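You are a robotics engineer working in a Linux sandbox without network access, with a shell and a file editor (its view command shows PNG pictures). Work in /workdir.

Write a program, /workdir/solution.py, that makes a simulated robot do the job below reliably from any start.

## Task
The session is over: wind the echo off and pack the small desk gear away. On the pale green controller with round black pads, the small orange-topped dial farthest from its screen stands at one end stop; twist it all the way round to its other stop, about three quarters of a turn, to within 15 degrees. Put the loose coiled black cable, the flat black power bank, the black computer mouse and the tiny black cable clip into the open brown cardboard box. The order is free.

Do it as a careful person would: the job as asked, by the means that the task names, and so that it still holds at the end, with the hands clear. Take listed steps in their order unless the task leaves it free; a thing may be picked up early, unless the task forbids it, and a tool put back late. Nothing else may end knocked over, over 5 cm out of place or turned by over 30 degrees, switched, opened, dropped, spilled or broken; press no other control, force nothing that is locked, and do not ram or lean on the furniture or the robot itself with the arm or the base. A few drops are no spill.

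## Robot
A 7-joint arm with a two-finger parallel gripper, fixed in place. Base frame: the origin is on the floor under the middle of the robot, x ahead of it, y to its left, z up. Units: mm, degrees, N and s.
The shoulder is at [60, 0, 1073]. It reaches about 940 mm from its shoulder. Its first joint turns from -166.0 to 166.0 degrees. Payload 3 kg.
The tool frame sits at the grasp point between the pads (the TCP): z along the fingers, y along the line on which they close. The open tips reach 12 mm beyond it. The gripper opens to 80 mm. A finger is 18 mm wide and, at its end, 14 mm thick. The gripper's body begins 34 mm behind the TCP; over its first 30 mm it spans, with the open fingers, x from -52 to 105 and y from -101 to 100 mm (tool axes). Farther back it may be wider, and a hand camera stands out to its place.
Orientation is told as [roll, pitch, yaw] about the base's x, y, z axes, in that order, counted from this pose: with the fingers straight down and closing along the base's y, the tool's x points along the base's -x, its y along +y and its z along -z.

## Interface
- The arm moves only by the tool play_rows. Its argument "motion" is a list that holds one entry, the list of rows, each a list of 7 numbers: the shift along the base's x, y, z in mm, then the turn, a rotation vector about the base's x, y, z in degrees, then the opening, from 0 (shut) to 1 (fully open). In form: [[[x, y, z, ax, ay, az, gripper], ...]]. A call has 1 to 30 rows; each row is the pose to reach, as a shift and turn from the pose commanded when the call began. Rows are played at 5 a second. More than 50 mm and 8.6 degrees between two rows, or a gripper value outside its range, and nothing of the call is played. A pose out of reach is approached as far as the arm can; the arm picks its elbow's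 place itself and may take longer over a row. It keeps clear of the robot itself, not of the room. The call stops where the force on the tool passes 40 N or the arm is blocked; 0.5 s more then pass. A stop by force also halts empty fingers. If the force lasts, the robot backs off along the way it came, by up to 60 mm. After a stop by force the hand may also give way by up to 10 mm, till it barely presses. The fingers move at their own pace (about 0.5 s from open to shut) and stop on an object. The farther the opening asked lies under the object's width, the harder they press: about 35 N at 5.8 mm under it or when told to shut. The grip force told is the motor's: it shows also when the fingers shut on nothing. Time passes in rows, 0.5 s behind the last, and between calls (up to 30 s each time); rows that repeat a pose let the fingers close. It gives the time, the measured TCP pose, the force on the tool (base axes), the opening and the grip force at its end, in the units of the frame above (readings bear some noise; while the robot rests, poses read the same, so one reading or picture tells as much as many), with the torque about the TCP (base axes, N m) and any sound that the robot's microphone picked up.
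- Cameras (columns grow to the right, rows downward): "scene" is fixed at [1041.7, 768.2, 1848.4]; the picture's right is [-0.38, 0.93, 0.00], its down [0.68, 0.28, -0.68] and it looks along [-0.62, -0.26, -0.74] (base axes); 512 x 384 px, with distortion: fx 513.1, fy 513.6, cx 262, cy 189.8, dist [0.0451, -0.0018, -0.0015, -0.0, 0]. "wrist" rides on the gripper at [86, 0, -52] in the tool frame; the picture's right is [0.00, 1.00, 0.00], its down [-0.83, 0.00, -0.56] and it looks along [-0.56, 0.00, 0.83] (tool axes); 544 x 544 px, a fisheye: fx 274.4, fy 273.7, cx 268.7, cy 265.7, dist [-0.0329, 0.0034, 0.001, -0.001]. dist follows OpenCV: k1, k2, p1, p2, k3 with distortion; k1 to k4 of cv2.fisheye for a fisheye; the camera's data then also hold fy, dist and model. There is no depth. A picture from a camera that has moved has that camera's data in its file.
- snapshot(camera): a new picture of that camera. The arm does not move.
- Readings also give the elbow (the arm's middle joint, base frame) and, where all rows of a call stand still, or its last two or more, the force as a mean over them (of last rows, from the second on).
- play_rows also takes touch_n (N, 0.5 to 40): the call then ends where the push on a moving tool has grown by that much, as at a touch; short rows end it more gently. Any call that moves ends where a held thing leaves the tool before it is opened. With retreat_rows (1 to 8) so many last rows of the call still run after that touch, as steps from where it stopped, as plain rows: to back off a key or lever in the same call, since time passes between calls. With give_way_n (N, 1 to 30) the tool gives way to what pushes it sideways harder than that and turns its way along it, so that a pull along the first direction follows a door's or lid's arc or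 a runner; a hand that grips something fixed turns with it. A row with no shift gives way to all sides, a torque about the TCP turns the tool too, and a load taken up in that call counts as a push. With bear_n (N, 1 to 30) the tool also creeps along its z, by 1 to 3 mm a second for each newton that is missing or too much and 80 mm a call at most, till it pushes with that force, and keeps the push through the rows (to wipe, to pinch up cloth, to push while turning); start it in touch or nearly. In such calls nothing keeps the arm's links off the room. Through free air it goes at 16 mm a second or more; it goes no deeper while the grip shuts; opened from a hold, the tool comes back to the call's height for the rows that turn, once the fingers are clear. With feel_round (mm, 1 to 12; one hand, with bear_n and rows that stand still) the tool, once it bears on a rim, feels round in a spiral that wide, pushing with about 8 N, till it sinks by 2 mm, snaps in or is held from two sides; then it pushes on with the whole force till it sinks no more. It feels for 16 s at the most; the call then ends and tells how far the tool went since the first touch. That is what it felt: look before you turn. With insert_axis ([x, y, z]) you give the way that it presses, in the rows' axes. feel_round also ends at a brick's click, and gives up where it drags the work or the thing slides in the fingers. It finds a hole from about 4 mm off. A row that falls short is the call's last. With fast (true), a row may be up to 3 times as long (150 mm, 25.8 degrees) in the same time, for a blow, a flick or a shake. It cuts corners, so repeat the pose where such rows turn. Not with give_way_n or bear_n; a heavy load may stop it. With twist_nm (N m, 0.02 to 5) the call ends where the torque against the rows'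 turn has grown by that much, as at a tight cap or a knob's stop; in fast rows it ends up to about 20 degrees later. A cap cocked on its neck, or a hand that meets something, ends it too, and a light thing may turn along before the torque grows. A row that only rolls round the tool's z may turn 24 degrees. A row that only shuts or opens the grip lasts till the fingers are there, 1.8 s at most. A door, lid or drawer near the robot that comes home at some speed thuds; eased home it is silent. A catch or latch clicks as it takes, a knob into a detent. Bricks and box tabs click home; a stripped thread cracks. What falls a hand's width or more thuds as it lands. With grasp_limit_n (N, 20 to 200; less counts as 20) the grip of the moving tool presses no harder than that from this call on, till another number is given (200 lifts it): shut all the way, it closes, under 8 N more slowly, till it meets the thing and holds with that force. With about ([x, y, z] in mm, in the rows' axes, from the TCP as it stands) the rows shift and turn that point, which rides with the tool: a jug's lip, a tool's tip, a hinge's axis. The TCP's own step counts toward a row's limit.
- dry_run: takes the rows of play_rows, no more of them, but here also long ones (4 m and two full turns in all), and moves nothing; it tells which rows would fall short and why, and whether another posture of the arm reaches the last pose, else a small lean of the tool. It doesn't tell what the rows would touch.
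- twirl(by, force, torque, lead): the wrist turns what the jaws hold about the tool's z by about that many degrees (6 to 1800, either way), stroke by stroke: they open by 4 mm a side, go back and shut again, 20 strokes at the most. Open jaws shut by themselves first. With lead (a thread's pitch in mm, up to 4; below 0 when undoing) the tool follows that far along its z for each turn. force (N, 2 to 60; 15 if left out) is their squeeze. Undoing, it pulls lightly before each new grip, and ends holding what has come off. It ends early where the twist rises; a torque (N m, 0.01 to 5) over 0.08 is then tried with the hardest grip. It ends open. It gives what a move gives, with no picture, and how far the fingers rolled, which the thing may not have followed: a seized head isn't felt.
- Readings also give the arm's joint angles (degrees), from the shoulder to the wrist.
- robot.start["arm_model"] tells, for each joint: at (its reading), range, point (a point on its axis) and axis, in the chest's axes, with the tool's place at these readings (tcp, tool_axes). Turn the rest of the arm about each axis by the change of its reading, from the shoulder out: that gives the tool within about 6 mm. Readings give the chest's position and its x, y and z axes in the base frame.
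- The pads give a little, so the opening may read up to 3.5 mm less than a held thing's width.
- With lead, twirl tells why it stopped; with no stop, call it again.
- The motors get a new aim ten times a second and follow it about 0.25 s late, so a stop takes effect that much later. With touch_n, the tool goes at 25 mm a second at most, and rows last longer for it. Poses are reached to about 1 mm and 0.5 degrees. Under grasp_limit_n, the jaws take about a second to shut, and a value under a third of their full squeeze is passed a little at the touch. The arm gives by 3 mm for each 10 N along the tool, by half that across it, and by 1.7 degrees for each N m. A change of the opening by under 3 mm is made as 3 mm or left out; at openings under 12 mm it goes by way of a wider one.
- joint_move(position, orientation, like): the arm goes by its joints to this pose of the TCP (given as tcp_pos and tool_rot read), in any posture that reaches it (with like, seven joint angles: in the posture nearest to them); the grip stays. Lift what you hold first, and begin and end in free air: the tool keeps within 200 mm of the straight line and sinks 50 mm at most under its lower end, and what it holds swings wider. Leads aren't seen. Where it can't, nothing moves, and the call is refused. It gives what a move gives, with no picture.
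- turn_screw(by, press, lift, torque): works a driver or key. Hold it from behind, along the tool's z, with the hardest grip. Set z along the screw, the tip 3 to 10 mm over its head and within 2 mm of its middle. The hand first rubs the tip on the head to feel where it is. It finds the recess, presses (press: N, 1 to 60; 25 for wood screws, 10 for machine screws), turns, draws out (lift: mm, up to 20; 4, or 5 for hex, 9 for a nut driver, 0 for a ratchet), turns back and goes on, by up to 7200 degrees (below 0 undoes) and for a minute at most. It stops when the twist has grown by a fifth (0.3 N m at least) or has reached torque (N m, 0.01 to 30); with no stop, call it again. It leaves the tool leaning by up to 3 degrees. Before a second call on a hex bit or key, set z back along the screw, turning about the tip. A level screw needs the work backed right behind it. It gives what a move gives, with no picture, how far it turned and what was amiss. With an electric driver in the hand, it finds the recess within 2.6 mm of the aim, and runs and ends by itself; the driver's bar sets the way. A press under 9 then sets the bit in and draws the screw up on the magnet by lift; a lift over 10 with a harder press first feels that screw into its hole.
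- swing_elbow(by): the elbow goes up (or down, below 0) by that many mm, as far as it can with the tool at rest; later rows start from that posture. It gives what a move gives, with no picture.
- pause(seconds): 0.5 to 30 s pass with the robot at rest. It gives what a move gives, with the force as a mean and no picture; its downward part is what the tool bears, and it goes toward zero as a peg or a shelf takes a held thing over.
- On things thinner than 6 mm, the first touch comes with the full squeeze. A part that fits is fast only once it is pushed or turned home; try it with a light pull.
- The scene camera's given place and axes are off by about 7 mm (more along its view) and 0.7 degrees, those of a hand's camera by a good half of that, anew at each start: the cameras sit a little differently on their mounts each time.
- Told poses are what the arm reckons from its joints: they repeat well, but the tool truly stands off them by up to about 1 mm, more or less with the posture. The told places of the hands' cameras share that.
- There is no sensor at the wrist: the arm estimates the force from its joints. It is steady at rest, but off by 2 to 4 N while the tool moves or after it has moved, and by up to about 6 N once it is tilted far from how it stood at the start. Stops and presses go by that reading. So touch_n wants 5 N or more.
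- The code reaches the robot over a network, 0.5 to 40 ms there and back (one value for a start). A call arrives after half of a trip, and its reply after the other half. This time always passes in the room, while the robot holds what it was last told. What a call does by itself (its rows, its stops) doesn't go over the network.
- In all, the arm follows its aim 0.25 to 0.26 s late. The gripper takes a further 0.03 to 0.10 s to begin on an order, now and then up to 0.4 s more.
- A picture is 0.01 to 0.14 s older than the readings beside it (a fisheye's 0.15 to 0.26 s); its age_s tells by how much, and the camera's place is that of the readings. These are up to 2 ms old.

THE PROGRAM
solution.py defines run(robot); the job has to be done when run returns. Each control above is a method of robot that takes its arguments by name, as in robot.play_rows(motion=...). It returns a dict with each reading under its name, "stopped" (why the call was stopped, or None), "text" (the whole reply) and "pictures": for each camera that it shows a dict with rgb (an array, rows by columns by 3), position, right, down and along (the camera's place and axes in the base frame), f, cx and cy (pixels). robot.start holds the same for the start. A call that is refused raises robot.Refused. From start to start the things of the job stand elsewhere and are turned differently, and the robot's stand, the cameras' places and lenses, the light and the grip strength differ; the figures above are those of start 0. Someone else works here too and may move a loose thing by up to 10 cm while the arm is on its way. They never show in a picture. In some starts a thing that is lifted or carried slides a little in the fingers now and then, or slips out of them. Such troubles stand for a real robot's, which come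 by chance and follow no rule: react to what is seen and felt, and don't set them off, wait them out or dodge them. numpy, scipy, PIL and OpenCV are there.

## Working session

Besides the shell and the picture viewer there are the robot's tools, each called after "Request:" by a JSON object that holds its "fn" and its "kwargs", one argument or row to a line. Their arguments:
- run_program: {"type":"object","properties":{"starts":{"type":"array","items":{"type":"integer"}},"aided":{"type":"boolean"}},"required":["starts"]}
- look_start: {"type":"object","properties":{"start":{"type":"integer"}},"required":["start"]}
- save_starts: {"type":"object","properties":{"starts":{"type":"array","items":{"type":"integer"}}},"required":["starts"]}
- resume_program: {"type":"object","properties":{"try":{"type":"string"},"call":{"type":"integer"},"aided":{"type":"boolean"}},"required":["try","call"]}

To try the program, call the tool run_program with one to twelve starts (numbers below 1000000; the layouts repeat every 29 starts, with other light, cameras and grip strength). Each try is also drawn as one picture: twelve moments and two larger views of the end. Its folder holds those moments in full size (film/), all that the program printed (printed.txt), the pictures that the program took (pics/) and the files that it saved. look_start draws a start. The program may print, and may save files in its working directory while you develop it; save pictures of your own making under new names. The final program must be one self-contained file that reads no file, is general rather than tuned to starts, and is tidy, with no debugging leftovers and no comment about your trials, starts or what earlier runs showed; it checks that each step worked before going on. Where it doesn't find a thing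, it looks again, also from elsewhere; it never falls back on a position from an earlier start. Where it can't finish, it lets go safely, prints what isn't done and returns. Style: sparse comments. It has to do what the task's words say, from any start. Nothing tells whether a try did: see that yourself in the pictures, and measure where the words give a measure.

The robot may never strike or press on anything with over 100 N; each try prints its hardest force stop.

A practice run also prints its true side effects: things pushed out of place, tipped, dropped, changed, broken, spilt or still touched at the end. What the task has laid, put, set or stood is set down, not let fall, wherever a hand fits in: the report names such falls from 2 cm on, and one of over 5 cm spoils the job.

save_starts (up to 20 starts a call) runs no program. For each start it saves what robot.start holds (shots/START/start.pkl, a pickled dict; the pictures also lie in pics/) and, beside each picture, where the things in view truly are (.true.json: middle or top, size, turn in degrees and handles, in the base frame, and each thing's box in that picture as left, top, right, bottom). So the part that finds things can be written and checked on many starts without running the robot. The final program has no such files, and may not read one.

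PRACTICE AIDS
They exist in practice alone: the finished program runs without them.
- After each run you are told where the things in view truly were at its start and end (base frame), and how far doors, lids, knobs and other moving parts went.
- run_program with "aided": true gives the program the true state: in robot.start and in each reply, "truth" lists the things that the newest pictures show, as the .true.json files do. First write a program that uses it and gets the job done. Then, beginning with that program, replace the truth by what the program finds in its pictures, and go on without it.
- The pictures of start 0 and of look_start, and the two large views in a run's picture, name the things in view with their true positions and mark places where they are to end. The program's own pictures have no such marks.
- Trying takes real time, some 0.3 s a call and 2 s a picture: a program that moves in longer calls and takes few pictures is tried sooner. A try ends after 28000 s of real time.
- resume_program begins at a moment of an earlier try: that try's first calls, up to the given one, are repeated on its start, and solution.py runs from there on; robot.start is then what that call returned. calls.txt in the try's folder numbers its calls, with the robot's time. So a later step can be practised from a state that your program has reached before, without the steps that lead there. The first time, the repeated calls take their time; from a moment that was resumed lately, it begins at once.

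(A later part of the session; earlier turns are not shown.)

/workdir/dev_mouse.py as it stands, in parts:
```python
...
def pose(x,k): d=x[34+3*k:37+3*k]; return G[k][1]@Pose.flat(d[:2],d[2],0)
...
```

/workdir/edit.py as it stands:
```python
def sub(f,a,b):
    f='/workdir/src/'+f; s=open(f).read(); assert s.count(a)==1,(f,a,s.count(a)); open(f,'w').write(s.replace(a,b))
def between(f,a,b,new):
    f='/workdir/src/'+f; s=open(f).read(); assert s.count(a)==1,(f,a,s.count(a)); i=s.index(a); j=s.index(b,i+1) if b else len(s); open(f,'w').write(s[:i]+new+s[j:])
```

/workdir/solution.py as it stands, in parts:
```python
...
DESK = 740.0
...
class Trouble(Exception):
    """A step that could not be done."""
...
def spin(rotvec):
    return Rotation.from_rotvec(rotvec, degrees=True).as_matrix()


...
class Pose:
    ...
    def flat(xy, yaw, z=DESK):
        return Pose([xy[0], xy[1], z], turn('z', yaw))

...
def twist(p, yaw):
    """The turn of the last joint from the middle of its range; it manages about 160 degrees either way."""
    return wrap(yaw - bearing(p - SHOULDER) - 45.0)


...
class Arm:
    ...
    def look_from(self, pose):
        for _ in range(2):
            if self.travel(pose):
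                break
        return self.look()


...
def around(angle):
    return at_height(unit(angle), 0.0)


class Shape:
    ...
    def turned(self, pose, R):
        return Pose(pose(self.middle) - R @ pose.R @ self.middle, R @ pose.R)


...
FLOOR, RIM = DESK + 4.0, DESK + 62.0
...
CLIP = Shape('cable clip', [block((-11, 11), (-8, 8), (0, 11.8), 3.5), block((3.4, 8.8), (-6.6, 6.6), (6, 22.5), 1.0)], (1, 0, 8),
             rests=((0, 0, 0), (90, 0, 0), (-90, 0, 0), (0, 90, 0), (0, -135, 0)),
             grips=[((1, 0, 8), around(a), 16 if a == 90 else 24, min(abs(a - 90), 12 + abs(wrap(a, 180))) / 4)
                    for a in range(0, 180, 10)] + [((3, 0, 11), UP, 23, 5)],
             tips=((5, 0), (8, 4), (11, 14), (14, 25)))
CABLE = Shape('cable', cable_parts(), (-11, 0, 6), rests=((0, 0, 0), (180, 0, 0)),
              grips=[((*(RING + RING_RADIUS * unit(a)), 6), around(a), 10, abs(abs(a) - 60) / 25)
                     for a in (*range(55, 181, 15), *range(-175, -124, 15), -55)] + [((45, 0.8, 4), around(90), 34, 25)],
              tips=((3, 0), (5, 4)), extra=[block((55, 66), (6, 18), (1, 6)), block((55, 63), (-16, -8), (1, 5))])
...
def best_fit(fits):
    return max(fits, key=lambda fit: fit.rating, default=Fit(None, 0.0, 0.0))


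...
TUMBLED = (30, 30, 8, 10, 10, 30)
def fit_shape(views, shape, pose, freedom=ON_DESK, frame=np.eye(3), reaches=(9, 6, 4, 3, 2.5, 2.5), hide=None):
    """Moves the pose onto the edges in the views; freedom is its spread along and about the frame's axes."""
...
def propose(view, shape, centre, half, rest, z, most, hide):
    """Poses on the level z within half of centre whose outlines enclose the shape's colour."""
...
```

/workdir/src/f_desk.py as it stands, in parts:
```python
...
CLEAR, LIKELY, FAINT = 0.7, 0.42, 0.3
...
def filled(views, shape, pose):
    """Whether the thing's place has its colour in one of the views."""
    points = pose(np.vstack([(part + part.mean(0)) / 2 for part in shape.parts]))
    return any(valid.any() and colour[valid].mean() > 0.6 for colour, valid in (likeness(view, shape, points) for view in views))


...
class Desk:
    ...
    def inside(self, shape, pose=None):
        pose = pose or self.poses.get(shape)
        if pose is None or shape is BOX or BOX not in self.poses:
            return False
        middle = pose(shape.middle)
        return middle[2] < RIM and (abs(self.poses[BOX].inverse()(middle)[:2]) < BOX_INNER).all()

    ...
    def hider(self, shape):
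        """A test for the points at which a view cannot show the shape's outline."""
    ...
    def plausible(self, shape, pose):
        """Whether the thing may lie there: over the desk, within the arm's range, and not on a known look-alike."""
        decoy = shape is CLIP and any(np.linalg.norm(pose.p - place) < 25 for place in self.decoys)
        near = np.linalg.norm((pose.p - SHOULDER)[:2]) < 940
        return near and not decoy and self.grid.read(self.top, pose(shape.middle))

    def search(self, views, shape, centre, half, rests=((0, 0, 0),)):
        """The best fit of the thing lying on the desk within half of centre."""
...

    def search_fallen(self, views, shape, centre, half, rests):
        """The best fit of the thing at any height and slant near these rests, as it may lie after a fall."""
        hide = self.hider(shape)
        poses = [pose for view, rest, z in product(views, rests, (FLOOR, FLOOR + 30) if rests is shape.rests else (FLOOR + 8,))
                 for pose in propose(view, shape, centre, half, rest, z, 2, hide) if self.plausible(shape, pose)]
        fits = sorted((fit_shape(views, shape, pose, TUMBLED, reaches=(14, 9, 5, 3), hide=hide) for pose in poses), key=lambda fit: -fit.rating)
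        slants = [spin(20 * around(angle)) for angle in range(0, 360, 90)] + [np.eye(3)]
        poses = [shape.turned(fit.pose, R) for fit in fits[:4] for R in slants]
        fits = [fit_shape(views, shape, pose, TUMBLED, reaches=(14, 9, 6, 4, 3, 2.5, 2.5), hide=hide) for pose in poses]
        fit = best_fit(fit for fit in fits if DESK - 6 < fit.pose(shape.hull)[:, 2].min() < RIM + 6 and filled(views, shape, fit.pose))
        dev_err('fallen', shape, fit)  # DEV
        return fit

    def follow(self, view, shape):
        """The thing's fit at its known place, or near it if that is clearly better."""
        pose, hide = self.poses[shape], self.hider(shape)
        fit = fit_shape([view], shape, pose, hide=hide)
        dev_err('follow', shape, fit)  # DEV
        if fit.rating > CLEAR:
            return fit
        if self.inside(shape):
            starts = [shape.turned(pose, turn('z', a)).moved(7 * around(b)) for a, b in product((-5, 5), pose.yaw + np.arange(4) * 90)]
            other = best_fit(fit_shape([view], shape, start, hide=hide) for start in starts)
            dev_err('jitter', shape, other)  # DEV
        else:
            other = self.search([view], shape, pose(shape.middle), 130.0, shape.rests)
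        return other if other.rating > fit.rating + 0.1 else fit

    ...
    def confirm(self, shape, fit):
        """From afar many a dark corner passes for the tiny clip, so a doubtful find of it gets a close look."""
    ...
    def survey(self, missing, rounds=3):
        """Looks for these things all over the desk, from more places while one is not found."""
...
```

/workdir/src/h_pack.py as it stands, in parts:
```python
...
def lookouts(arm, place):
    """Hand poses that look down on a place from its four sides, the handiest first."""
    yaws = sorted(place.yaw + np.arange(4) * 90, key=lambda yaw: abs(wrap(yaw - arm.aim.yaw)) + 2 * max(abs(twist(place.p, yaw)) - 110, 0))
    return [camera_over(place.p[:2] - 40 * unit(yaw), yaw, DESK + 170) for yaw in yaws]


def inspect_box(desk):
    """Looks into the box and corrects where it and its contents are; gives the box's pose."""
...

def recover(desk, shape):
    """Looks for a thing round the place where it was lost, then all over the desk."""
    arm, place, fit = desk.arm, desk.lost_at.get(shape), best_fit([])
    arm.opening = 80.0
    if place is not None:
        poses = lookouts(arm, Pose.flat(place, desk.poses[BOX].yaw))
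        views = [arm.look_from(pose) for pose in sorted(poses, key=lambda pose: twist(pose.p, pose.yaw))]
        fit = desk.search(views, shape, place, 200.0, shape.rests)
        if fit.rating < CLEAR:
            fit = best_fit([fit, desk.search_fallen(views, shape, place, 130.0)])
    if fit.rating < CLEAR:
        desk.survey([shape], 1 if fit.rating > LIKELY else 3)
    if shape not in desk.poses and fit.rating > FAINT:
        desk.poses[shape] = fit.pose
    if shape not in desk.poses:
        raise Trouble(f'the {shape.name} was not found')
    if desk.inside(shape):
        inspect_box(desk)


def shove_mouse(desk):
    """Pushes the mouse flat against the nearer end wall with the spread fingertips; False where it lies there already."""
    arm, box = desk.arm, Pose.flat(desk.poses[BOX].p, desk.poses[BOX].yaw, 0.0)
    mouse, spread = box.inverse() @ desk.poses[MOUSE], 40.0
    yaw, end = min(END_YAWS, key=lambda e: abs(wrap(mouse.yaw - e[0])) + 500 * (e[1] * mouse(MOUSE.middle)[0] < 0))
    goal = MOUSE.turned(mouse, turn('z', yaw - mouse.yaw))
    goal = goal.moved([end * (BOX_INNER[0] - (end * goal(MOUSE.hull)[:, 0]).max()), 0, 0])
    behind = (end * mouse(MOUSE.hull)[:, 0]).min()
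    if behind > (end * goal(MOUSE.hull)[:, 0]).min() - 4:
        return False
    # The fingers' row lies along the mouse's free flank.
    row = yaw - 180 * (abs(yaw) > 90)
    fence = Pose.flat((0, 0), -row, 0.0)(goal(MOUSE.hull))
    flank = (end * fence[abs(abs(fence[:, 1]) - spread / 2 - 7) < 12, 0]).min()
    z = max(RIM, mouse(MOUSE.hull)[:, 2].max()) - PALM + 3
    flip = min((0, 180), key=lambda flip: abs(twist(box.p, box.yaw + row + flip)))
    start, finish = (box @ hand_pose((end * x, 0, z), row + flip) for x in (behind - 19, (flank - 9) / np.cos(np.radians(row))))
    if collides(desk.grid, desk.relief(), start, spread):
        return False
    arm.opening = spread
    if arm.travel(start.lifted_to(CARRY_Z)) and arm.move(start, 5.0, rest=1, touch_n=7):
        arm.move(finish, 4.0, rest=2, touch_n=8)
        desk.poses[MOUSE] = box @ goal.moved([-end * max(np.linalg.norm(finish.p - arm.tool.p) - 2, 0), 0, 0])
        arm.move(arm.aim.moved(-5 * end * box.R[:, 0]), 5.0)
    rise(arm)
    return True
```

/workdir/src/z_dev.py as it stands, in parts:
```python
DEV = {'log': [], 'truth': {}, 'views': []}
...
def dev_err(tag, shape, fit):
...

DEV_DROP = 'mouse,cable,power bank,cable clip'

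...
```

```bash
cd /workdir && cat src/e_fit.py src/g_plan.py; cat edit.py build.py sm.sh fl.sh; cat dev_t8.py; ls runs
```

```text
# ---------------------------------------------------------------- fitting shapes to pictures

def outline(view, parts, z, spacing):
    """Points of the parts that lie on their outline as seen, with its outward normals on the level z."""
    rims, hulls = [], []
    for part in parts:
        flat = view.cast(part, z)[:, :2]
        order = cv2.convexHull(flat.astype(np.float32), returnPoints=False)[:, 0]
        order = np.r_[order, order[0]]
        edges = np.diff(flat[order], axis=0)
        lengths = np.linalg.norm(edges, axis=1) + 1e-9
        normals = np.c_[edges[:, 1], -edges[:, 0]] / lengths[:, None]
        run = np.r_[0, np.cumsum(lengths)]
        at = np.arange(spacing / 2, run[-1], spacing)
        k = np.searchsorted(run, at) - 1
        share = ((at - run[k]) / lengths[k])[:, None]
        rims.append((part[order[k]] * (1 - share) + part[order[k + 1]] * share, normals[k]))
        hulls.append((normals, (normals * flat[order[:-1]]).sum(1)))
    points, normals = (np.vstack(column) for column in zip(*rims))
    beyond = view.cast(points, z)[:, :2] + 1.2 * normals
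    bare = np.all([(beyond @ n.T - c).max(1) > 0 for n, c in hulls], axis=0)
    return points[bare], at_height(normals[bare], 0.0)


def covered(view, points, bodies, margin):
    """Which of the points are seen on or within margin of one of the bodies."""
    hidden = np.zeros(len(points), bool)
    for body in bodies:
        z = min(body[:, 2].min(), points[:, 2].min())
        planes = ConvexHull(view.cast(body, z)[:, :2]).equations
        hidden |= (view.cast(points, z)[:, :2] @ planes[:, :2].T + planes[:, 2]).max(1) < margin
    return hidden


class Fit:
    """A pose with the share of its outline that the pictures bear out, and how much of it they show."""

    def __init__(self, pose, score, seen):
        self.pose, self.score, self.seen = pose, score, seen
        self.rating = score * min(1.0, seen / 0.6)


def best_fit(fits):
    return max(fits, key=lambda fit: fit.rating, default=Fit(None, 0.0, 0.0))


ON_DESK = (30, 30, 0.01, 0.01, 0.01, 30)
TUMBLED = (30, 30, 8, 10, 10, 30)


def fit_shape(views, shape, pose, freedom=ON_DESK, frame=np.eye(3), reaches=(9, 6, 4, 3, 2.5, 2.5), hide=None):
    """Moves the pose onto the edges in the views; freedom is its spread along and about the frame's axes."""
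    first, x = pose, np.zeros(7)
    pivot = first(shape.middle)
    spread = np.r_[freedom, 0.4]
    spacing = np.clip(shape.radius / 18, 1.5, 4.0)

    def posed(x):
        R = spin(frame @ x[3:6])
        return Pose(pivot + frame @ x[:3] + R @ (first.p - pivot), R @ first.R)

    for reach in reaches:
        rows, gaps, weights, shown = [], [], [], 0.0
        for view in views:
            points, normals = outline(view, [pose(part) for part in shape.parts], pose(shape.middle)[2], spacing)
            z = pose(shape.middle)[2]
            flat = view.cast(points, z)
            pixel = np.linalg.norm(pose(shape.middle) - view.eye) / view.focal[0]
            gap, height, seen = find_edges(view, flat, normals, reach * max(pixel, 0.6), shape.layer)
            if hide is not None:
                seen &= ~hide(view, points)
            own = pose.inverse()(points)
            slopes = [((view.cast(posed(x + 0.1 * d)(own), z) - flat) * normals).sum(1) / 0.1 for d in np.eye(7)[:6]]
            rows.append((np.c_[np.array(slopes).T, np.full(len(gap), pixel)] / pixel)[seen])
            gaps.append((gap / pixel - x[6])[seen])
            weights.append(np.clip((height[seen] - 0.1) / 0.25, 0, 1))
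            shown += seen.mean()
        if shown < 0.15:
            return Fit(pose, 0.0, 0.0)
        rows, gaps, weights = np.vstack(rows), np.concatenate(gaps), np.concatenate(weights)
        miss = gaps
        for _ in range(4):
            w = weights / (1 + (miss / (0.4 * reach)) ** 2) ** 2
            step = np.linalg.solve(rows.T @ (rows * w[:, None]) + np.diag(spread ** -2.0),
                                   rows.T @ (w * gaps) - x / spread ** 2)
            miss = gaps - rows @ step
        x = x + step
        pose = posed(x)
    return Fit(pose, float((weights * np.exp(-0.5 * (miss / 1.3) ** 2)).mean()), shown)


def desk_look(view):
    """The desk's tone and warmth in this view: those of its plain, pale parts."""
    usable = view.valid > 0
    plain = abs(view.light - cv2.blur(view.light, (9, 9))) < 0.03
    pale = usable & plain & (view.light > np.percentile(view.light[usable], 65))
    pale &= view.warm < np.percentile(view.warm[pale], 20) + 0.3
    return np.median(view.tone[pale]), np.median(view.warm[pale])


def likeness(view, shape, points):
    """How much the picture at these points has the shape's colour, 0 to 1, and where it shows them."""
    tone, warm, valid = view.sample(points, 'tone', 'warm', 'valid')
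    desk_tone, desk_warm = desk_look(view)
    if shape is BOX:
        return np.clip((warm - desk_warm - 0.2) / 0.25, 0, 1), valid > 0.99
    return np.clip((desk_tone - tone - 0.45) / 0.5, 0, 1), valid > 0.99


def propose(view, shape, centre, half, rest, z, most, hide):
    """Poses on the level z within half of centre whose outlines enclose the shape's colour."""
    step, tile = (1.5 if shape is CLIP else 4.0 if shape is BOX else 2.5), 45.0
    band = 2 if shape is CABLE else 3
    reach = int((1.5 * shape.radius + 12) / step)
    grid = Grid(centre, np.asarray(half) + (reach + 2) * step + 2 * tile, step)
    level = z + shape.middle[2]
    colour, valid = likeness(view, shape, at_height(grid.xy, level))
    valid &= ~hide(view, at_height(grid.xy, level).reshape(-1, 3)).reshape(grid.shape)
    colour = np.where(valid, colour, 0.5).astype(np.float32)
    n, found = int(tile / step), []
    counts = np.ceil(np.broadcast_to(half, 2) / tile / 2 - 0.5).astype(int)
    for dx, dy in np.ndindex(*(2 * counts + 1)):
        col, row = np.rint(grid.index(np.asarray(centre)[:2] + 2 * tile * (np.array([dx, dy]) - counts))).astype(int)
        patch = colour[row - n - reach:row + n + reach + 1, col - n - reach:col + n + reach + 1]
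        if patch.max() < 0.8 or patch.min() > 0.2:
            continue
        local = Grid(grid.xy[row, col], reach * step + 0.01, step)
        yaws = np.arange(0, shape.period, 30 if shape is CLIP else 10)
        scores = []
        for yaw in yaws:
            pose = shape.resting(grid.xy[row, col], yaw, rest, z)
            inside = local.fill(*[view.cast(pose(part), level) for part in shape.parts]).astype(np.uint8)
            around = cv2.dilate(inside, disc(band)) - inside
            rim = inside - cv2.erode(inside, disc(band))
            kernel = 0.5 * inside / inside.sum() + 0.5 * rim / rim.sum() - around / around.sum()
            scores.append(cv2.matchTemplate(patch, kernel.astype(np.float32), cv2.TM_CCORR))
        top, which = np.max(scores, 0), np.argmax(scores, 0)
        for r, c in zip(*peaks(top, 4, 0.3, 2)):
            found.append((top[r, c], grid.xy[row - n + r, col - n + c], yaws[which[r, c]]))
    found.sort(key=lambda f: -f[0])
    poses, taken = [], []
    for _, xy, yaw in found:
        if len(taken) < most and all(np.linalg.norm(xy - other) > 0.4 * shape.radius for other in taken):
            taken.append(xy)
            poses += [shape.resting(xy, yaw + half_turn, rest, z) for half_turn in range(0, shape.period, 180)]
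    return poses


# ---------------------------------------------------------------- planning

# The mouse's turns in the box that lay one of its sides along an end wall, each with that end.
END_YAWS = ((7, -1), (173, -1), (-7, 1), (-173, 1))
MOST_FALL = {False: 24.0, True: 42.0}


class Grasp:
    def __init__(self, hand, opening, cost):
        self.hand, self.opening, self.cost = hand, opening, cost


def apart(a, b):
    """How far two poses differ, a degree counting as a millimetre."""
    return np.linalg.norm(a.p - b.p) + np.degrees(Rotation.from_matrix(a.R @ b.R.T).magnitude())


def collides(grid, heights, hand, opening):
    points = np.vstack([hand(finger_points(opening)), hand(BODY_POINTS), wrist_points(hand)])
    return (points[:, 2] < grid.read(heights, points) + 1.5).any()


def strain(hand):
    """The cost of a hand pose for the arm; infinite where it cannot be had."""
    reach, turned = stretch(hand.p, hand.R[:, 2]), abs(twist(hand.p, hand.yaw))
    if reach > 710 or turned > 150 or hand.tilt > 52:
        return np.inf
    return max(reach - 698, 0) / 2 + max(turned - 90, 0) / 30


def plan_grasp(desk, shape, failed=(), near=None):
    """The most square, deep and roomy grasp that the arm can reach, or None."""
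    grid, flat = desk.grid, shape.levelled(desk.poses[shape])
    slant, foot = desk.poses[shape] @ flat.inverse(), flat(shape.hull)[:, 2].min()
    tight, roomy = grid.grow(desk.relief(), 2.5), grid.grow(desk.relief(without=shape), 9.0)
    pitches = [sign * angle for angle in (6, 12, 20, 28, 35, 42, 50) for sign in (-1, 1)] + [0]
    options = [(cost + tip_cost + abs(pitch) * (0.25 if shape is CLIP else 1.0) + abs(roll) * (0.5 + width / 80) + 9 - spare,
                flat(point), bearing(flat.R @ axis) + flip, pitch, roll, tip, min(80, width + 2 * spare))
               for point, axis, width, cost in shape.grips if abs(flat.R[2] @ axis) < 0.6
               for flip, (tip, tip_cost), pitch, roll, spare in product((-90, 90), shape.tips, pitches, (0, -5, 5, -10, 10, -16, 16), (9, 5))]
    best = None
    for cost, point, yaw, pitch, roll, tip, opening in sorted(options, key=lambda option: option[0]):
        if best and cost >= best.cost:
            break
        hand = hand_pose(point, yaw, pitch, roll)
        hand = slant @ hand.moved(-6.0 * hand.R[:, 2]).lifted_to(foot + tip - TIP * hand.R[2, 2])
        cost += strain(hand)
        if cost == np.inf or collides(grid, tight, hand, opening):
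            continue
        cost += 12 * collides(grid, roomy, hand, opening) + 40 * sum(apart(hand, other) < 12 for other in failed)
        cost += min(apart(hand, near), 30) / 6 if near else 0
        if best is None or cost < best.cost:
            best = Grasp(hand, opening, cost)
    return best


def open_shifts(desk, shape, pose, sliding=False):
    """Level shifts that bring the thing onto bare desk, the near and roomy ones first."""
    grid, points = desk.grid, underside([pose(part) for part in shape.solid], 8.0)
    free = desk.top & (desk.relief(without=shape) < DESK + 1)
    room = cv2.distanceTransform(free.astype(np.uint8), cv2.DIST_L2, 5) * grid.step
    shifts = at_height(Grid((0, 0), 70.0 if sliding else 300.0, 10.0).xy.reshape(-1, 2), 0.0)
    gaps = [grid.read(room, points + share * shifts[:, None]).min(1) for share in (1.0, 0.7, 0.4)]
    usable = (gaps[0] > 8) & ((np.min(gaps, 0) > 1) | (not sliding))
    far = np.linalg.norm((pose.p + shifts - SHOULDER)[:, :2], axis=1) - 700
    merit = np.minimum(gaps[0], 50) - 0.1 * np.linalg.norm(shifts, axis=1) - 0.2 * np.maximum(far, 0)
    return shifts[usable][np.argsort(-merit[usable])[:40]]


def plan_drag(desk, shape):
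    """The hand poses, on the thing's top, that draw it into the open; or None."""
    hull, heights = desk.poses[shape](shape.hull), desk.grid.grow(desk.relief(without=shape), 3.0)
    crown = hull[hull[:, 2] > hull[:, 2].max() - 1].mean(0)
    for shift, pitch, yaw in product(open_shifts(desk, shape, desk.poses[shape], True)[:5], (0, 15, -15, 30, -30), range(0, 360, 30)):
        hand = hand_pose(crown, yaw, pitch)
        hands = [hand.moved(share * shift - TIP * hand.R[:, 2]) for share in (0, 0.5, 1)]
        if all(strain(hand) < 1 and not collides(desk.grid, heights, hand, 4.0) for hand in hands):
            return hands[0], hands[-1]
    return None


def plan_aside(desk, shape, held):
    """A hand pose that lays the held thing on bare desk, or None."""
    heights = desk.grid.grow(desk.relief(without=shape), 8.0)
    for stance, yaw in product(stances(shape, held)[::-1], range(0, 360, 45)):
        hand = Pose.flat(desk.arm.tool.p, desk.arm.aim.yaw + yaw, 0.0) @ stance
        hand = hand.moved((DESK - (hand @ held)(shape.hull)[:, 2].min()) * UP)
        for shift in open_shifts(desk, shape, hand @ held):
            if strain(hand.moved(shift)) < 1 and not collides(desk.grid, heights, hand.moved(shift), desk.arm.width + 8):
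                return hand.moved(shift)
    return None


def underside(parts, spacing=3.0):
    """Points of the parts' lower surface."""
    points = np.vstack(parts)
    grid = Grid((points.min(0) + points.max(0))[:2] / 2, np.ptp(points, axis=0)[:2] / 2 + 2, 0.5)
    depths = np.full(grid.shape, -np.inf)
    grid.build(depths, [part * [1, 1, -1] for part in parts])
    mask = np.isfinite(depths)
    rim = np.vstack([c[::int(2 * spacing), 0] for c in cv2.findContours(mask.astype(np.uint8), cv2.RETR_LIST, cv2.CHAIN_APPROX_NONE)[0]])
    keep = np.zeros(grid.shape, bool)
    keep[::12, ::12] = True
    keep[rim[:, 1], rim[:, 0]] = True
    return at_height(grid.xy[keep & mask], -depths[keep & mask])


def stances(shape, held):
    """The upright hand and, where the thing then hangs askew, the hand that makes it level; its middle is the origin."""
    upright = hand_pose((0, 0, 0), 0)
    level = shape.levelled(upright @ held) @ held.inverse()
    hands = [upright, level] if shape is not CLIP and 3.5 < level.tilt < 50 else [upright]
    return [hand.moved(-(hand @ held)(shape.middle)) for hand in hands]


class Spot:
    """The hand's poses as the thing enters the box and as it is set down, and how far it then is above its rest."""

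    def __init__(self, entry, hand, fall, risk):
        self.entry, self.hand, self.fall, self.risk = entry, hand, fall, risk


def plan_spot(desk, shape, held, anyhow):
    """The low place in the box at which small errors matter least, or None."""
    box = Pose.flat(desk.poses[BOX].p, desk.poses[BOX].yaw, 0.0)
    grid, area = Grid((0, 0), BOX_INNER + 160, 1.0), Grid((0, 0), BOX_INNER, 1.0)
    supports, heights = np.full(grid.shape, FLOOR), np.where((abs(grid.xy) < BOX_INNER).all(-1), FLOOR, RIM)
    for other in filter(desk.inside, GEAR):
        if other is not shape:
            grid.build(heights if other is MOUSE else supports, [(box.inverse() @ desk.poses[other])(part) for part in other.solid])
    supports, heights = np.rint([supports, np.maximum(heights, supports)]).astype(np.int16)

    def lowest(layer, points, yaw):
        """For each place of the thing's middle, its level when these points come down on the layer."""
        level = np.zeros(area.shape, np.int16)
        cells = np.c_[grid.index(area.origin + (points @ turn('z', yaw).T)[:, :2]), points[:, 2]]
        for col, row, z in np.rint(cells[points[:, 2] < RIM - FLOOR]).astype(int).tolist():
            np.maximum(level, layer[row:row + area.shape[0], col:col + area.shape[1]] - z, out=level)
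        return level.astype(np.float32)

    # The power bank is too long to go straight down: it enters over the mouse's flank and slides off it.
    slide = 7 if shape is BANK else 0
    best, top = None, shape.levelled(stances(shape, held)[0] @ held)(shape.hull)[:, 2].max()
    for stance in stances(shape, held):
        thing = stance @ held
        under = underside([thing(part) for part in shape.solid])
        outer = under[np.hypot(under[:, 0], under[:, 1]) > 0.3 * shape.radius]
        quarters = [outer[(bearing(outer) - thing.yaw) % 360 // 90 == k] for k in range(4)]
        hand_points = stance(np.vstack([finger_points(desk.arm.width + 8), BODY_POINTS]))
        turns = [(yaw - thing.yaw, end) for yaw, end in END_YAWS] if shape is MOUSE and not anyhow else [(yaw, 0) for yaw in range(0, 360, 3)]
        for yaw, end in turns:
            if abs(twist(box.p, box.yaw + yaw)) > 140:
                continue
            # The thing comes to rest once each of its halves is borne.
            borne = np.array([lowest(supports, points, yaw) for points in quarters])
            rest = np.maximum(borne, borne[[1, 2, 3, 0]]).min(0)
            touch, clear = lowest(heights, under, yaw), lowest(heights, hand_points, yaw) + 1.5
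            level, sunk = np.maximum(touch, clear), touch + under[:, 2].min() < RIM - 8
            fall = np.where(cv2.erode(sunk.astype(np.uint8), disc(1)), level - rest, 99)
            least = cv2.erode(fall, disc(slide))
            cost = np.where(sunk, 0.4 * np.minimum(least, 50) + np.clip(least - 16, 0, 34), 150)
            over = borne.max(0) + top - RIM
            cost += 0.3 * np.clip(np.maximum(clear, rest) - FLOOR, 0, 60) + 2 * np.clip(over, 0, 20)
            risk = cv2.GaussianBlur(cost, (0, 0), 2.5) + 0.2 * cv2.GaussianBlur(cost, (0, 0), 6.0)
            risk += abs(wrap(box.yaw + yaw - desk.arm.aim.yaw)) / 100 - 0.15 * end * area.xy[..., 0]
            risk[~sunk | (least > MOST_FALL[anyhow]) | (over > OVER_RIM + 20 * anyhow)] = np.inf
            entry = np.unravel_index(np.argmin(risk), area.shape)
            if risk[entry] < (best.risk if best else np.inf):
                away = np.linalg.norm(area.xy - area.xy[entry], axis=-1)
                final = np.unravel_index(np.argmin(np.where(away <= slide, fall + 0.5 * away, np.inf)), area.shape)
                low = max(rest[final], clear[final])
                hands = [box @ Pose.flat(area.xy[cell], yaw, z) @ stance
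                         for cell, z in ((entry, max(level[entry], level[final]) + 3), (final, low))]
                best = Spot(*hands, low - rest[final], risk[entry])
                best.dev = (float(fall[entry]), float(fall[final]), float(away[final]), float(cv2.distanceTransform(sunk.astype(np.uint8), cv2.DIST_L2, 5)[entry]))  # DEV
    return best
def sub(f,a,b):
    f='/workdir/src/'+f; s=open(f).read(); assert s.count(a)==1,(f,a,s.count(a)); open(f,'w').write(s.replace(a,b))
def between(f,a,b,new):
    f='/workdir/src/'+f; s=open(f).read(); assert s.count(a)==1,(f,a,s.count(a)); i=s.index(a); j=s.index(b,i+1) if b else len(s); open(f,'w').write(s[:i]+new+s[j:])
import glob,sys
final='final' in sys.argv
out=[]
for f in sorted(glob.glob('/workdir/src/*.py')):
    if final and f.endswith('z_dev.py'): continue
    t=open(f).read()
    if final: t=''.join(l for l in t.splitlines(True) if not l.rstrip().endswith('# DEV'))
    out.append(t)
s=''.join(out).rstrip()+'\n'
compile(s,'solution.py','exec')
open('/workdir/solution.py','w').write(s)
print(len(s.splitlines()),'lines')
for r in "$@"; do echo == $r; python lg.py $r "cal" | grep -E "TROUBLE|END|down,|STOP|drag|aside|fallen" | grep -v "row .*twist\|torque" | sed -E 's/\[[^]]*\] w [0-9. ]+F \[[^]]*\]//; s/stopped in row [0-9]+: the force on the tool changed.*/touch/' | cut -c1-170 | awk '/down,/{printf "f%s ", $3; next} {print}'; done
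python lg.py $1 "$2" | grep -vE "search .* None|in hand|search box|follow box|place box|jitter|^[0-9]* held" | sed -E 's/stopped in row [0-9]+: the force on the tool changed.*/touch/; s/\{[^}]*\}//; s/ w [0-9. ]+F \[[^]]*\]//; s/ yaw / /; s/ tilt / t/' | cut -c1-125
from dev_lib import *
import re,sys,time
from multiprocessing import Pool
SH={'mouse':MOUSE,'power bank':BANK,'cable clip':CLIP,'cable':CABLE}
def cases():
    out=[]
    for run in sorted(glob.glob('runs/01[026]_*')+glob.glob('runs/01[7-9]_*')):
        n=0; seen=set()
        for l in open(run+'/dev.txt'):
            if l.startswith('  look'): n=int(l.split()[1])
            m=re.match(r'fallen (mouse|power bank|cable clip|cable) ',l)
            if m and m[1] not in seen: seen.add(m[1]); out.append((run,n,m[1]))
    return out
def setup(c):
    run,n,name=c; views=[load(run,k) for k in range(n-3,n+1)]; T={}
    for k in range(1,n+1):
        try: T.update(pickle.load(open(f'{run}/view{k:03d}.pkl','rb'))[4])
        except Exception: pass
    cal=[l for l in open(run+'/dev.txt') if l.startswith('cal')][-1]; x=eval(cal[4:cal.index(']')+1])
    d=Desk(type("A",(),{"aim":hand_pose((0,0,0),45),'width':10})(),Pose.flat(x[6:8],x[8],0.)); sh=SH[name]
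    for nm,s in NAMES.items():
        if s is not sh and nm in T and T[nm]['tilt']==0: d.poses[s]=Pose.flat(T[nm]['centre'],T[nm]['yaw'],T[nm]['foot_top_z'][0])
    sv=[load(run,k) for k in range(7,12)]
    d.outline_top(sv,d.poses[BOX].p,200.)
    place=np.mean([v.eye for v in views],0)
    for nm,s in NAMES.items():
        if s is not sh and s not in d.poses and nm in T:
            f=d.search_fallen(views,s,T[nm]['centre'],40.,s.rests)
            if f.rating>0.4: d.poses[s]=f.pose
    return d,views,sh,place,T[DEV_NAMES[name]]
def dev_err(*a): pass
import dev_lib; dev_lib.dev_err=dev_err
def rep(sh,f,t):
    if f.pose is None: return 'None'
    c=f.pose([0,0,{'mouse':21.5,'power bank':13,'cable clip':11.5,'cable':7}[sh.name]])
    return f'{f.rating:.2f} e{np.linalg.norm(c-t["centre"]):.0f}'
def one(c):
    d,views,sh,place,t=setup(c); t0=time.time()
    f=d.search_fallen(views,sh,place,130.,sh.rests); t1=time.time(); out=f'{c[0][5:]} {c[2]} tt{t["tilt"]} z{t["centre"][2]:.0f}: {rep(sh,f,t)} {t1-t0:.0f}s'
    if f.rating<CLEAR:
        a=50 if sh is CABLE else 35
        g=d.search_fallen(views,sh,place,130.,[a*around(b) for b in range(0,sh.period,60 if sh is CABLE else 90)]); out+=f' | {rep(sh,g,t)} {time.time()-t1:.0f}s'
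    return out
if __name__=='__main__':
    cv2.setNumThreads(1)
    for o in Pool(4).imap(one,cases()): print(o,flush=True)
003_start1
004_start9
005_start9
006_start0
006_start3
007_start11
007_start13
007_start22
007_start28
007_start4
007_start6
008_start0
008_start22
009_start0
009_start22
009_start4
010_start2
010_start5
010_start7
011_start5
012_start2
012_start7
013_start1
013_start10
013_start12
013_start14
013_start5
013_start8
014_start14
014_start15
014_start16
014_start17
014_start18
014_start19
015_start20
015_start21
015_start23
015_start24
015_start25
015_start26
015_start27
016_start31
016_start36
016_start45
016_start47
```

```bash
cd /workdir && cat > e.py <<'EOF'
from edit import *
between('f_desk.py','    def search_fallen(self','    def follow(self','''    def search_slanted(self, views, shape, centre, half, lies):
        """The best fit of the thing, free to tilt, near these pairs of rest and level."""
        hide = self.hider(shape)
        poses = [pose for view, (rest, z) in product(views, lies) for pose in propose(view, shape, centre, half, rest, z, 2, hide)
                 if self.plausible(shape, pose) and (shape is not CLIP or self.inside(shape, pose))]
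        fits = [fit_shape(views, shape, pose, TUMBLED, reaches=(14, 9, 5, 3), hide=hide) for pose in poses]
        slants = [spin(20 * around(angle)) for angle in range(0, 360, 90)] + [np.eye(3)]
        poses = [shape.turned(fit.pose, R) for fit in sorted(fits, key=lambda fit: -fit.rating)[:4] for R in slants]
        fits = [fit_shape(views, shape, pose, TUMBLED, reaches=(14, 9, 6, 4, 3, 2.5, 2.5), hide=hide) for pose in poses]
        return best_fit(fit for fit in fits if DESK - 6 < fit.pose(shape.hull)[:, 2].min() < RIM + 6 and filled(views, shape, fit.pose))

    def search_fallen(self, views, shape, centre, half):
        """The best fit of the thing as it may lie after a fall: in the box, on other things or against them."""
        fit = self.search_slanted(views, shape, centre, half, list(product(shape.rests, (FLOOR, FLOOR + 30))))
        if fit.rating < CLEAR and shape is CABLE:
            leaning = [(50 * around(angle), FLOOR + 8) for angle in range(0, 360, 60)]
            fit = best_fit([fit, self.search_slanted(views, shape, centre, half, leaning)])
        dev_err('fallen', shape, fit)  # DEV
        return fit

''')
between('h_pack.py','def recover(desk','def shove_mouse','''def recover(desk, shape):
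    """Looks for a thing round the place where it was lost, then all over the desk."""
    arm, place, fit = desk.arm, desk.lost_at.get(shape), best_fit([])
    arm.opening = 80.0
    if place is not None:
        poses = lookouts(arm, Pose.flat(place, inspect_box(desk).yaw))
        views = [arm.look_from(pose) for pose in sorted(poses, key=lambda pose: twist(pose.p, pose.yaw))]
        fit = desk.search(views, shape, place, 200.0, shape.rests)
        if fit.rating > CLEAR and desk.confirm(shape, fit):
            desk.poses[shape] = fit.pose
            return
        fit = best_fit([desk.search_fallen(views, shape, place, 130.0)] + [fit] * (shape is not CLIP))
    # The cable's plugs look like the clip, so it counts as in the box only if it is nowhere else.
    if fit.rating < CLEAR or shape is CLIP:
        desk.survey([shape], 1 if fit.rating > LIKELY else 3)
    if shape not in desk.poses and fit.rating > FAINT:
        desk.poses[shape] = fit.pose
    if shape not in desk.poses:
        raise Trouble(f'the {shape.name} was not found')
    if desk.inside(shape):
        inspect_box(desk)


''')
sub('z_dev.py',"DEV_DROP = 'mouse,cable,power bank,cable clip'","DEV_DROP = ''")
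EOF
python e.py && python build.py && python -m pyflakes solution.py 2>&1 | head; cat lg.py; nproc
```

```text
1595 lines
python3.13: No module named pyflakes
import sys,re
# compact log: lg.py run [from pattern] [mv]
t=open(sys.argv[1]+'/dev.txt').read().splitlines()
pat=sys.argv[2] if len(sys.argv)>2 else 'grasp'; mv='mv' in sys.argv[3:]
i=next((k for k,l in enumerate(t) if re.search(pat,l)),0); look=''
for l in t[i:]:
    if l.startswith('  look'): look=l.split()[1]; continue
    if l.startswith('  mv'):
        if not (mv or 'STOP' in l or l.rstrip().endswith("']")): continue
        l=re.sub(r'^  mv ([\d.]+) \[[^\]]*\]',r'  mv \1',l); l=re.sub(r' j7 [-\d.]+','',l)
    else:
        l=re.sub(r' at \[[^\]]*\]','',l) if 'ERR' in l else l; l=look+' '+l; l=l.replace('true tilt','tt').replace('score ','s').replace('seen ','v').replace('power ','').replace('cable clip','clip').replace('foot ','')
    print(l.replace(', ',',')[:170])
2
```

```bash
cd /workdir && sed -i "s/^DEV_DROP = ''/DEV_DROP = 'mouse,cable,power bank,cable clip'/" src/z_dev.py && python build.py
```

```text
1595 lines
```

Request:
{"fn": "run_program", "kwargs": {
  "starts": [31,36,45],
  "aided": true
}}

```text
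start 31: the program ran to its end; ended at 581 s after 213 calls; force stops 0; side effects: usb cable was dropped, not set down; mouse was dropped, not set down; cable clip was dropped, not set down; coiled cable was let fall 6 cm into its place; power bank was let fall 5 cm into its place; computer mouse was let fall 8 cm into its place; picture: runs/017_start31/film.png
truly, at the start (base frame, mm): pad controller echo dial middle [586.0, 220.0, 768.0], turned to 270.0 degrees (shut 0.0, open 270.0); coiled cable middle [283.0, 512.0, 747.0], turned 147.0 degrees; tape box middle [166.0, 449.0, 771.0], turned -45.0 degrees; power bank middle [255.0, 636.0, 753.0], turned -45.0 degrees; computer mouse middle [72.0, 617.0, 761.0], turned -160.0 degrees; cable clip middle [342.0, 561.0, 751.0], turned -97.0 degrees; pad controller pad four middle [417.0, 203.0, 762.0], slid to -0.0 (shut 0.0, open 2.0); pad controller pad eight middle [440.0, 250.0, 762.0], slid to -0.0 (shut 0.0, open 2.0); pad controller pad nine middle [469.0, 209.0, 762.0], slid to -0.0 (shut 0.0, open 2.0); pad controller pad three middle [388.0, 244.0, 762.0], slid to -0.0 (shut 0.0, open 2.0); pad controller pad five middle [446.0, 162.0, 762.0], slid to -0.0 (shut 0.0, open 2.0); pad controller pad fourteen middle [492.0, 255.0, 762.0], slid to -0.0 (shut 0.0, open 2.0); pad controller pad seven middle [412.0, 291.0, 762.0], slid to -0.0 (shut 0.0, open 2.0); pad controller pad ten middle [498.0, 168.0, 762.0], slid to -0.0 (shut 0.0, open 2.0); pad controller roll pad middle [354.0, 220.0, 762.0], slid to -0.0 (shut 0.0, open 2.0); pad controller pad thirteen middle [464.0, 296.0, 762.0], slid to -0.0 (shut 0.0, open 2.0)
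truly, at the end (base frame, mm): pad controller echo dial middle [586.0, 220.0, 768.0], turned to 0.0 degrees (shut 0.0, open 270.0); coiled cable middle [194.0, 423.0, 751.0], turned -15.0 degrees; tape box middle [168.0, 454.0, 771.0], turned -46.0 degrees; power bank middle [179.0, 466.0, 790.0], turned -5.0 degrees; computer mouse middle [131.0, 504.0, 765.0], turned 135.0 degrees; cable clip middle [214.0, 462.0, 755.0], turned -175.0 degrees; computer mouse scroll wheel middle [114.0, 483.0, 771.0], turned to 1.0 degrees (shut 0.0, open 360.0); pad controller rec key middle [275.0, 292.0, 762.0], slid to -0.0 (shut 0.0, open 2.0); pad controller stop key middle [290.0, 271.0, 762.0], slid to -0.0 (shut 0.0, open 2.0); pad controller pad one middle [331.0, 326.0, 762.0], slid to -0.0 (shut 0.0, open 2.0); pad controller play key middle [304.0, 250.0, 762.0], slid to -0.0 (shut 0.0, open 2.0); pad controller pad two middle [359.0, 285.0, 762.0], slid to -0.0 (shut 0.0, open 2.0); pad controller pad six middle [383.0, 332.0, 762.0], slid to -0.0 (shut 0.0, open 2.0); pad controller undo key middle [319.0, 229.0, 762.0], slid to -0.0 (shut 0.0, open 2.0); pad controller pad eleven middle [406.0, 378.0, 762.0], slid to -0.0 (shut 0.0, open 2.0); pad controller save key middle [334.0, 207.0, 762.0], slid to -0.0 (shut 0.0, open 2.0)
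truly, parts that move: pad controller echo dial turns from 0 (shut) to 270 (open) degrees: 270 at the start, -0 to 270 on the way, 0 at the end; pad controller pad four slides from 0 (shut) to 2 (open) mm: -0 at the start, -0 to -0 on the way, -0 at the end; pad controller pad eight slides from 0 (shut) to 2 (open) mm: -0 at the start, -0 to -0 on the way, -0 at the end; pad controller pad nine slides from 0 (shut) to 2 (open) mm: -0 at the start, -0 to -0 on the way, -0 at the end; pad controller pad three slides from 0 (shut) to 2 (open) mm: -0 at the start, -0 to -0 on the way, -0 at the end; pad controller pad five slides from 0 (shut) to 2 (open) mm: -0 at the start, -0 to -0 on the way, -0 at the end; pad controller pad fourteen slides from 0 (shut) to 2 (open) mm: -0 at the start, -0 to -0 on the way, -0 at the end; pad controller pad seven slides from 0 (shut) to 2 (open) mm: -0 at the start, -0 to -0 on the way, -0 at the end

start 36: the program ran to its end; ended at 510 s after 196 calls; force stops 0; side effects: usb cable was dropped, not set down; power brick was dropped, not set down; mouse was dropped, not set down; coiled cable was let fall 9 cm into its place; power bank was let fall 6 cm into its place; computer mouse was let fall 7 cm into its place; picture: runs/017_start36/film.png
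truly, at the start (base frame, mm): pad controller echo dial middle [656.0, 290.0, 768.0], turned to 270.0 degrees (shut 0.0, open 270.0); coiled cable middle [375.0, 564.0, 747.0], turned 129.0 degrees; tape box middle [240.0, 508.0, 771.0], turned -36.0 degrees; power bank middle [235.0, 687.0, 753.0], turned 47.0 degrees; computer mouse middle [70.0, 633.0, 761.0], turned 45.0 degrees; cable clip middle [260.0, 745.0, 751.0], turned -12.0 degrees; computer mouse scroll wheel middle [48.0, 651.0, 767.0], turned to -0.0 degrees (shut 0.0, open 360.0); computer keyboard right key middle [-13.0, 814.0, 747.0], slid to -0.0 (shut 0.0, open 2.0); pad controller rec key middle [345.0, 363.0, 762.0], slid to -0.0 (shut 0.0, open 2.0); charging pad middle [185.0, 822.0, 745.0], turned -45.0 degrees
truly, at the end (base frame, mm): pad controller echo dial middle [657.0, 290.0, 768.0], turned to 0.0 degrees (shut 0.0, open 270.0); coiled cable middle [275.0, 492.0, 751.0], turned -108.0 degrees; tape box middle [240.0, 508.0, 771.0], turned -36.0 degrees; power bank middle [271.0, 505.0, 771.0], turned 33.0 degrees; computer mouse middle [186.0, 549.0, 765.0], turned -32.0 degrees; cable clip middle [254.0, 514.0, 796.0], turned 31.0 degrees; computer mouse scroll wheel middle [199.0, 574.0, 771.0], turned to -0.7 degrees (shut 0.0, open 360.0); pad controller rec key middle [346.0, 363.0, 762.0], slid to -0.0 (shut 0.0, open 2.0); pad controller pad one middle [402.0, 396.0, 762.0], slid to -0.0 (shut 0.0, open 2.0); pad controller stop key middle [361.0, 342.0, 762.0], slid to -0.0 (shut 0.0, open 2.0); pad controller pad eleven middle [477.0, 449.0, 762.0], slid to -0.0 (shut 0.0, open 2.0); pad controller pad six middle [454.0, 402.0, 762.0], slid to -0.0 (shut 0.0, open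 2.0); pad controller play key middle [376.0, 320.0, 762.0], slid to -0.0 (shut 0.0, open 2.0); pad controller pad two middle [431.0, 355.0, 762.0], slid to -0.0 (shut 0.0, open 2.0); pad controller pad twelve middle [506.0, 408.0, 762.0], slid to -0.0 (shut 0.0, open 2.0); pad controller undo key middle [391.0, 299.0, 762.0], slid to -0.0 (shut 0.0, open 2.0)
truly, parts that move: pad controller echo dial turns from 0 (shut) to 270 (open) degrees: 270 at the start, -0 to 270 on the way, 0 at the end; computer mouse scroll wheel turns from 0 (shut) to 360 (open) degrees: -0 at the start, -0.7 to -0 on the way, -0.7 at the end; computer keyboard right key slides from 0 (shut) to 2 (open) mm: -0 at the start, -0 to -0 on the way, -0 at the end; pad controller rec key slides from 0 (shut) to 2 (open) mm: -0 at the start, -0 to -0 on the way, -0 at the end; pad controller pad thirteen slides from 0 (shut) to 2 (open) mm: -0 at the start, -0 to -0 on the way, -0 at the end; pad controller pitch dial turns from 0 (shut) to 270 (open) degrees: 100 at the start, 100 to 100 on the way, 100 at the end; pad controller pad fourteen slides from 0 (shut) to 2 (open) mm: -0 at the start, -0 to -0 on the way, -0 at the end; pad controller pad eight slides from 0 (shut) to 2 (open) mm: -0 at the start, -0 to -0 on the way, -0 at the end

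start 45: the program ran to its end; ended at 543 s after 212 calls; force stops 0; side effects: usb cable was dropped, not set down; mouse was dropped, not set down; coiled cable was let fall 8 cm into its place; power bank was let fall 5 cm into its place; computer mouse was let fall 7 cm into its place; cable clip was let fall 3 cm into its place; picture: runs/017_start45/film.png
truly, at the start (base frame, mm): pad controller echo dial middle [619.0, -159.0, 768.0], turned to 270.0 degrees (shut 0.0, open 270.0); coiled cable middle [632.0, 224.0, 747.0], turned 159.0 degrees; tape box middle [485.0, 300.0, 771.0], turned -90.0 degrees; power bank middle [680.0, 370.0, 753.0], turned -90.0 degrees; computer mouse middle [488.0, 531.0, 761.0], turned 84.0 degrees; cable clip middle [735.0, 300.0, 751.0], turned -48.0 degrees; pad controller rec key middle [451.0, 112.0, 762.0], slid to -0.0 (shut 0.0, open 2.0); pad controller pad one middle [514.0, 96.0, 762.0], slid to -0.0 (shut 0.0, open 2.0); pad controller stop key middle [447.0, 87.0, 762.0], slid to -0.0 (shut 0.0, open 2.0); pad controller play key middle [442.0, 61.0, 762.0], slid to -0.0 (shut 0.0, open 2.0); pad controller pad two middle [505.0, 47.0, 762.0], slid to -0.0 (shut 0.0, open 2.0); pad controller pad six middle [555.0, 64.0, 762.0], slid to -0.0 (shut 0.0, open 2.0); pad controller undo key middle [437.0, 36.0, 762.0], slid to -0.0 (shut 0.0, open 2.0); pad controller pad eleven middle [605.0, 80.0, 762.0], slid to -0.0 (shut 0.0, open 2.0); pad controller roll pad middle [455.0, 5.0, 762.0], slid to -0.0 (shut 0.0, open 2.0); pad controller save key middle [433.0, 10.0, 762.0], slid to -0.0 (shut 0.0, open 2.0)
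truly, at the end (base frame, mm): pad controller echo dial middle [620.0, -159.0, 768.0], turned to 0.1 degrees (shut 0.0, open 270.0); coiled cable middle [482.0, 258.0, 751.0], turned 124.0 degrees; tape box middle [484.0, 300.0, 771.0], turned -90.0 degrees; power bank middle [509.0, 276.0, 787.0], turned -22.0 degrees; computer mouse middle [479.0, 367.0, 765.0], turned -76.0 degrees; cable clip middle [536.0, 264.0, 807.0], turned -26.0 degrees; pad controller pad one middle [514.0, 96.0, 762.0], slid to -0.0 (shut 0.0, open 2.0); pad controller rec key middle [451.0, 112.0, 762.0], slid to -0.0 (shut 0.0, open 2.0); pad controller stop key middle [446.0, 87.0, 762.0], slid to -0.0 (shut 0.0, open 2.0); pad controller pad eleven middle [605.0, 81.0, 762.0], slid to -0.0 (shut 0.0, open 2.0); pad controller pad six middle [555.0, 64.0, 762.0], slid to -0.0 (shut 0.0, open 2.0); pad controller pad two middle [506.0, 47.0, 762.0], slid to -0.0 (shut 0.0, open 2.0); pad controller play key middle [442.0, 61.0, 762.0], slid to -0.0 (shut 0.0, open 2.0); pad controller pad twelve middle [596.0, 31.0, 762.0], slid to -0.0 (shut 0.0, open 2.0); pad controller undo key middle [438.0, 36.0, 762.0], slid to -0.0 (shut 0.0, open 2.0); sampler tempo wheel middle [780.0, 114.0, 814.0], turned to 90.0 degrees (shut 0.0, open 270.0)
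truly, parts that move: pad controller echo dial turns from 0 (shut) to 270 (open) degrees: 270 at the start, -0 to 270 on the way, 0.1 at the end; pad controller rec key slides from 0 (shut) to 2 (open) mm: -0 at the start, -0 to -0 on the way, -0 at the end; pad controller pad one slides from 0 (shut) to 2 (open) mm: -0 at the start, -0 to -0 on the way, -0 at the end; pad controller stop key slides from 0 (shut) to 2 (open) mm: -0 at the start, -0 to -0 on the way, -0 at the end; pad controller play key slides from 0 (shut) to 2 (open) mm: -0 at the start, -0 to -0 on the way, -0 at the end; pad controller pad two slides from 0 (shut) to 2 (open) mm: -0 at the start, -0 to -0 on the way, -0 at the end; pad controller pad six slides from 0 (shut) to 2 (open) mm: -0 at the start, -0 to -0 on the way, -0 at the end; pad controller undo key slides from 0 (shut) to 2 (open) mm: -0 at the start, -0 to -0 on the way, -0 at the end
```

```bash
cd /workdir; for r in runs/017*; do echo "== $r"; cat $r/printed.txt | tail -5; python lg.py $r "DROP" | grep -E "DROP|TROUBLE|END|fallen|down,|aside|drag" | cut -c1-165; done
```

```text
== runs/017_start31
 DROP mouse 46
18 TROUBLE the mouse slipped out of the fingers
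23 fallen mouse yaw -194.3 tilt 12.7 s0.81 v4.00 ERR [2.5,0.7,0.5] 1.7 tt 0 [744.0,787.0]
29 DROP cable 18
30 TROUBLE the cable slipped out of the fingers
35 fallen cable yaw -228.7 tilt 30.3 s0.55 v2.99 ERR [-28.7,14.3,-10.6] 129.3 tt 32 [738.0,818.0]
42 DROP bank 73
43 TROUBLE the bank slipped out of the fingers
48 fallen bank yaw -225.5 tilt 3.7 s0.60 v2.07 ERR [-59.7,42.1,2.0] -40.5 tt 30 [747.0,834.0]
55 DROP clip 61
56 TROUBLE the clip slipped out of the fingers
61 fallen clip yaw -177.6 tilt 13.7 s0.40 v0.87 ERR [-110.3,-3.7,20.8] -2.6 tt 90 [744.0,766.0]
72 END | mouse [-62.0,8.0,765.0] tt0 top 787.0 | bank [-1.0,16.0,790.0] tt30 top 834.0 | clip [26.0,39.0,755.0] tt90 top 766.0 | cable [40.0,-3.0,751.0] tt0 top 758.
== runs/017_start36
 DROP mouse 14
15 TROUBLE the mouse slipped out of the fingers
20 fallen mouse yaw -22.4 tilt 7.5 s0.81 v4.00 ERR [-0.6,0.8,-0.0] 0.6 tt 0 [744.0,787.0]
25 DROP cable 29
26 TROUBLE the cable slipped out of the fingers
31 fallen cable yaw -107.6 tilt 0.8 s0.71 v3.91 ERR [0.9,-1.0,0.7] -0.6 tt 0 [744.0,758.0]
35 DROP bank 23
36 TROUBLE the bank slipped out of the fingers
41 fallen bank yaw 42.5 tilt 38.4 s0.42 v2.21 ERR [9.5,1.1,1.6] 9.5 tt 0 [758.0,785.0]
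48 DROP clip 58
49 TROUBLE the clip slipped out of the fingers
54 fallen clip yaw -234.3 tilt 104.5 s0.98 v0.31 ERR [-67.5,105.3,-47.9] 94.7 tt 0 [784.0,808.0]
58 TROUBLE the clip is not where it was
63 fallen clip yaw -226.8 tilt 55.6 s0.43 v1.62 ERR [-106.5,10.9,-20.8] 102.2 tt 0 [784.0,808.0]
69 END | mouse [-68.0,1.0,765.0] tt0 top 787.0 | bank [27.0,16.0,771.0] tt0 top 785.0 | clip [8.0,13.0,796.0] tt0 top 808.0 | cable [38.0,8.0,751.0] tt0 top 758.0
== runs/017_start45
 DROP mouse 48
15 TROUBLE the mouse slipped out of the fingers
20 fallen mouse yaw 70.1 tilt 117.6 s0.71 v4.00 ERR [0.3,0.5,0.4] 167.1 tt 119 [721.0,809.0]
26 DROP cable 0
27 TROUBLE the cable slipped out of the fingers
32 fallen cable yaw -235.6 tilt 5.2 s0.67 v4.00 ERR [-0.7,-0.9,0.4] 0.4 tt 0 [744.0,758.0]
39 DROP bank 49
40 TROUBLE the bank slipped out of the fingers
45 fallen bank yaw -264.5 tilt 71.7 s0.51 v0.80 ERR [-23.7,119.4,-12.5] -62.5 tt 40 [749.0,825.0]
49 TROUBLE the bank is not where it was
54 fallen bank yaw -0.4 tilt 4.9 s0.52 v2.05 ERR [13.5,52.7,5.2] 21.6 tt 40 [749.0,825.0]
61 DROP clip 84
62 TROUBLE the clip slipped out of the fingers
67 fallen clip yaw 45.4 tilt 99.4 s0.71 v1.22 ERR [-34.8,37.6,-19.6] 71.4 tt 50 [790.0,824.0]
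73 END | mouse [-67.0,-5.0,765.0] tt119 top 809.0 | bank [24.0,25.0,787.0] tt40 top 825.0 | clip [36.0,52.0,807.0] tt50 top 824.0 | cable [42.0,-2.0,751.0] tt0 top 7
```

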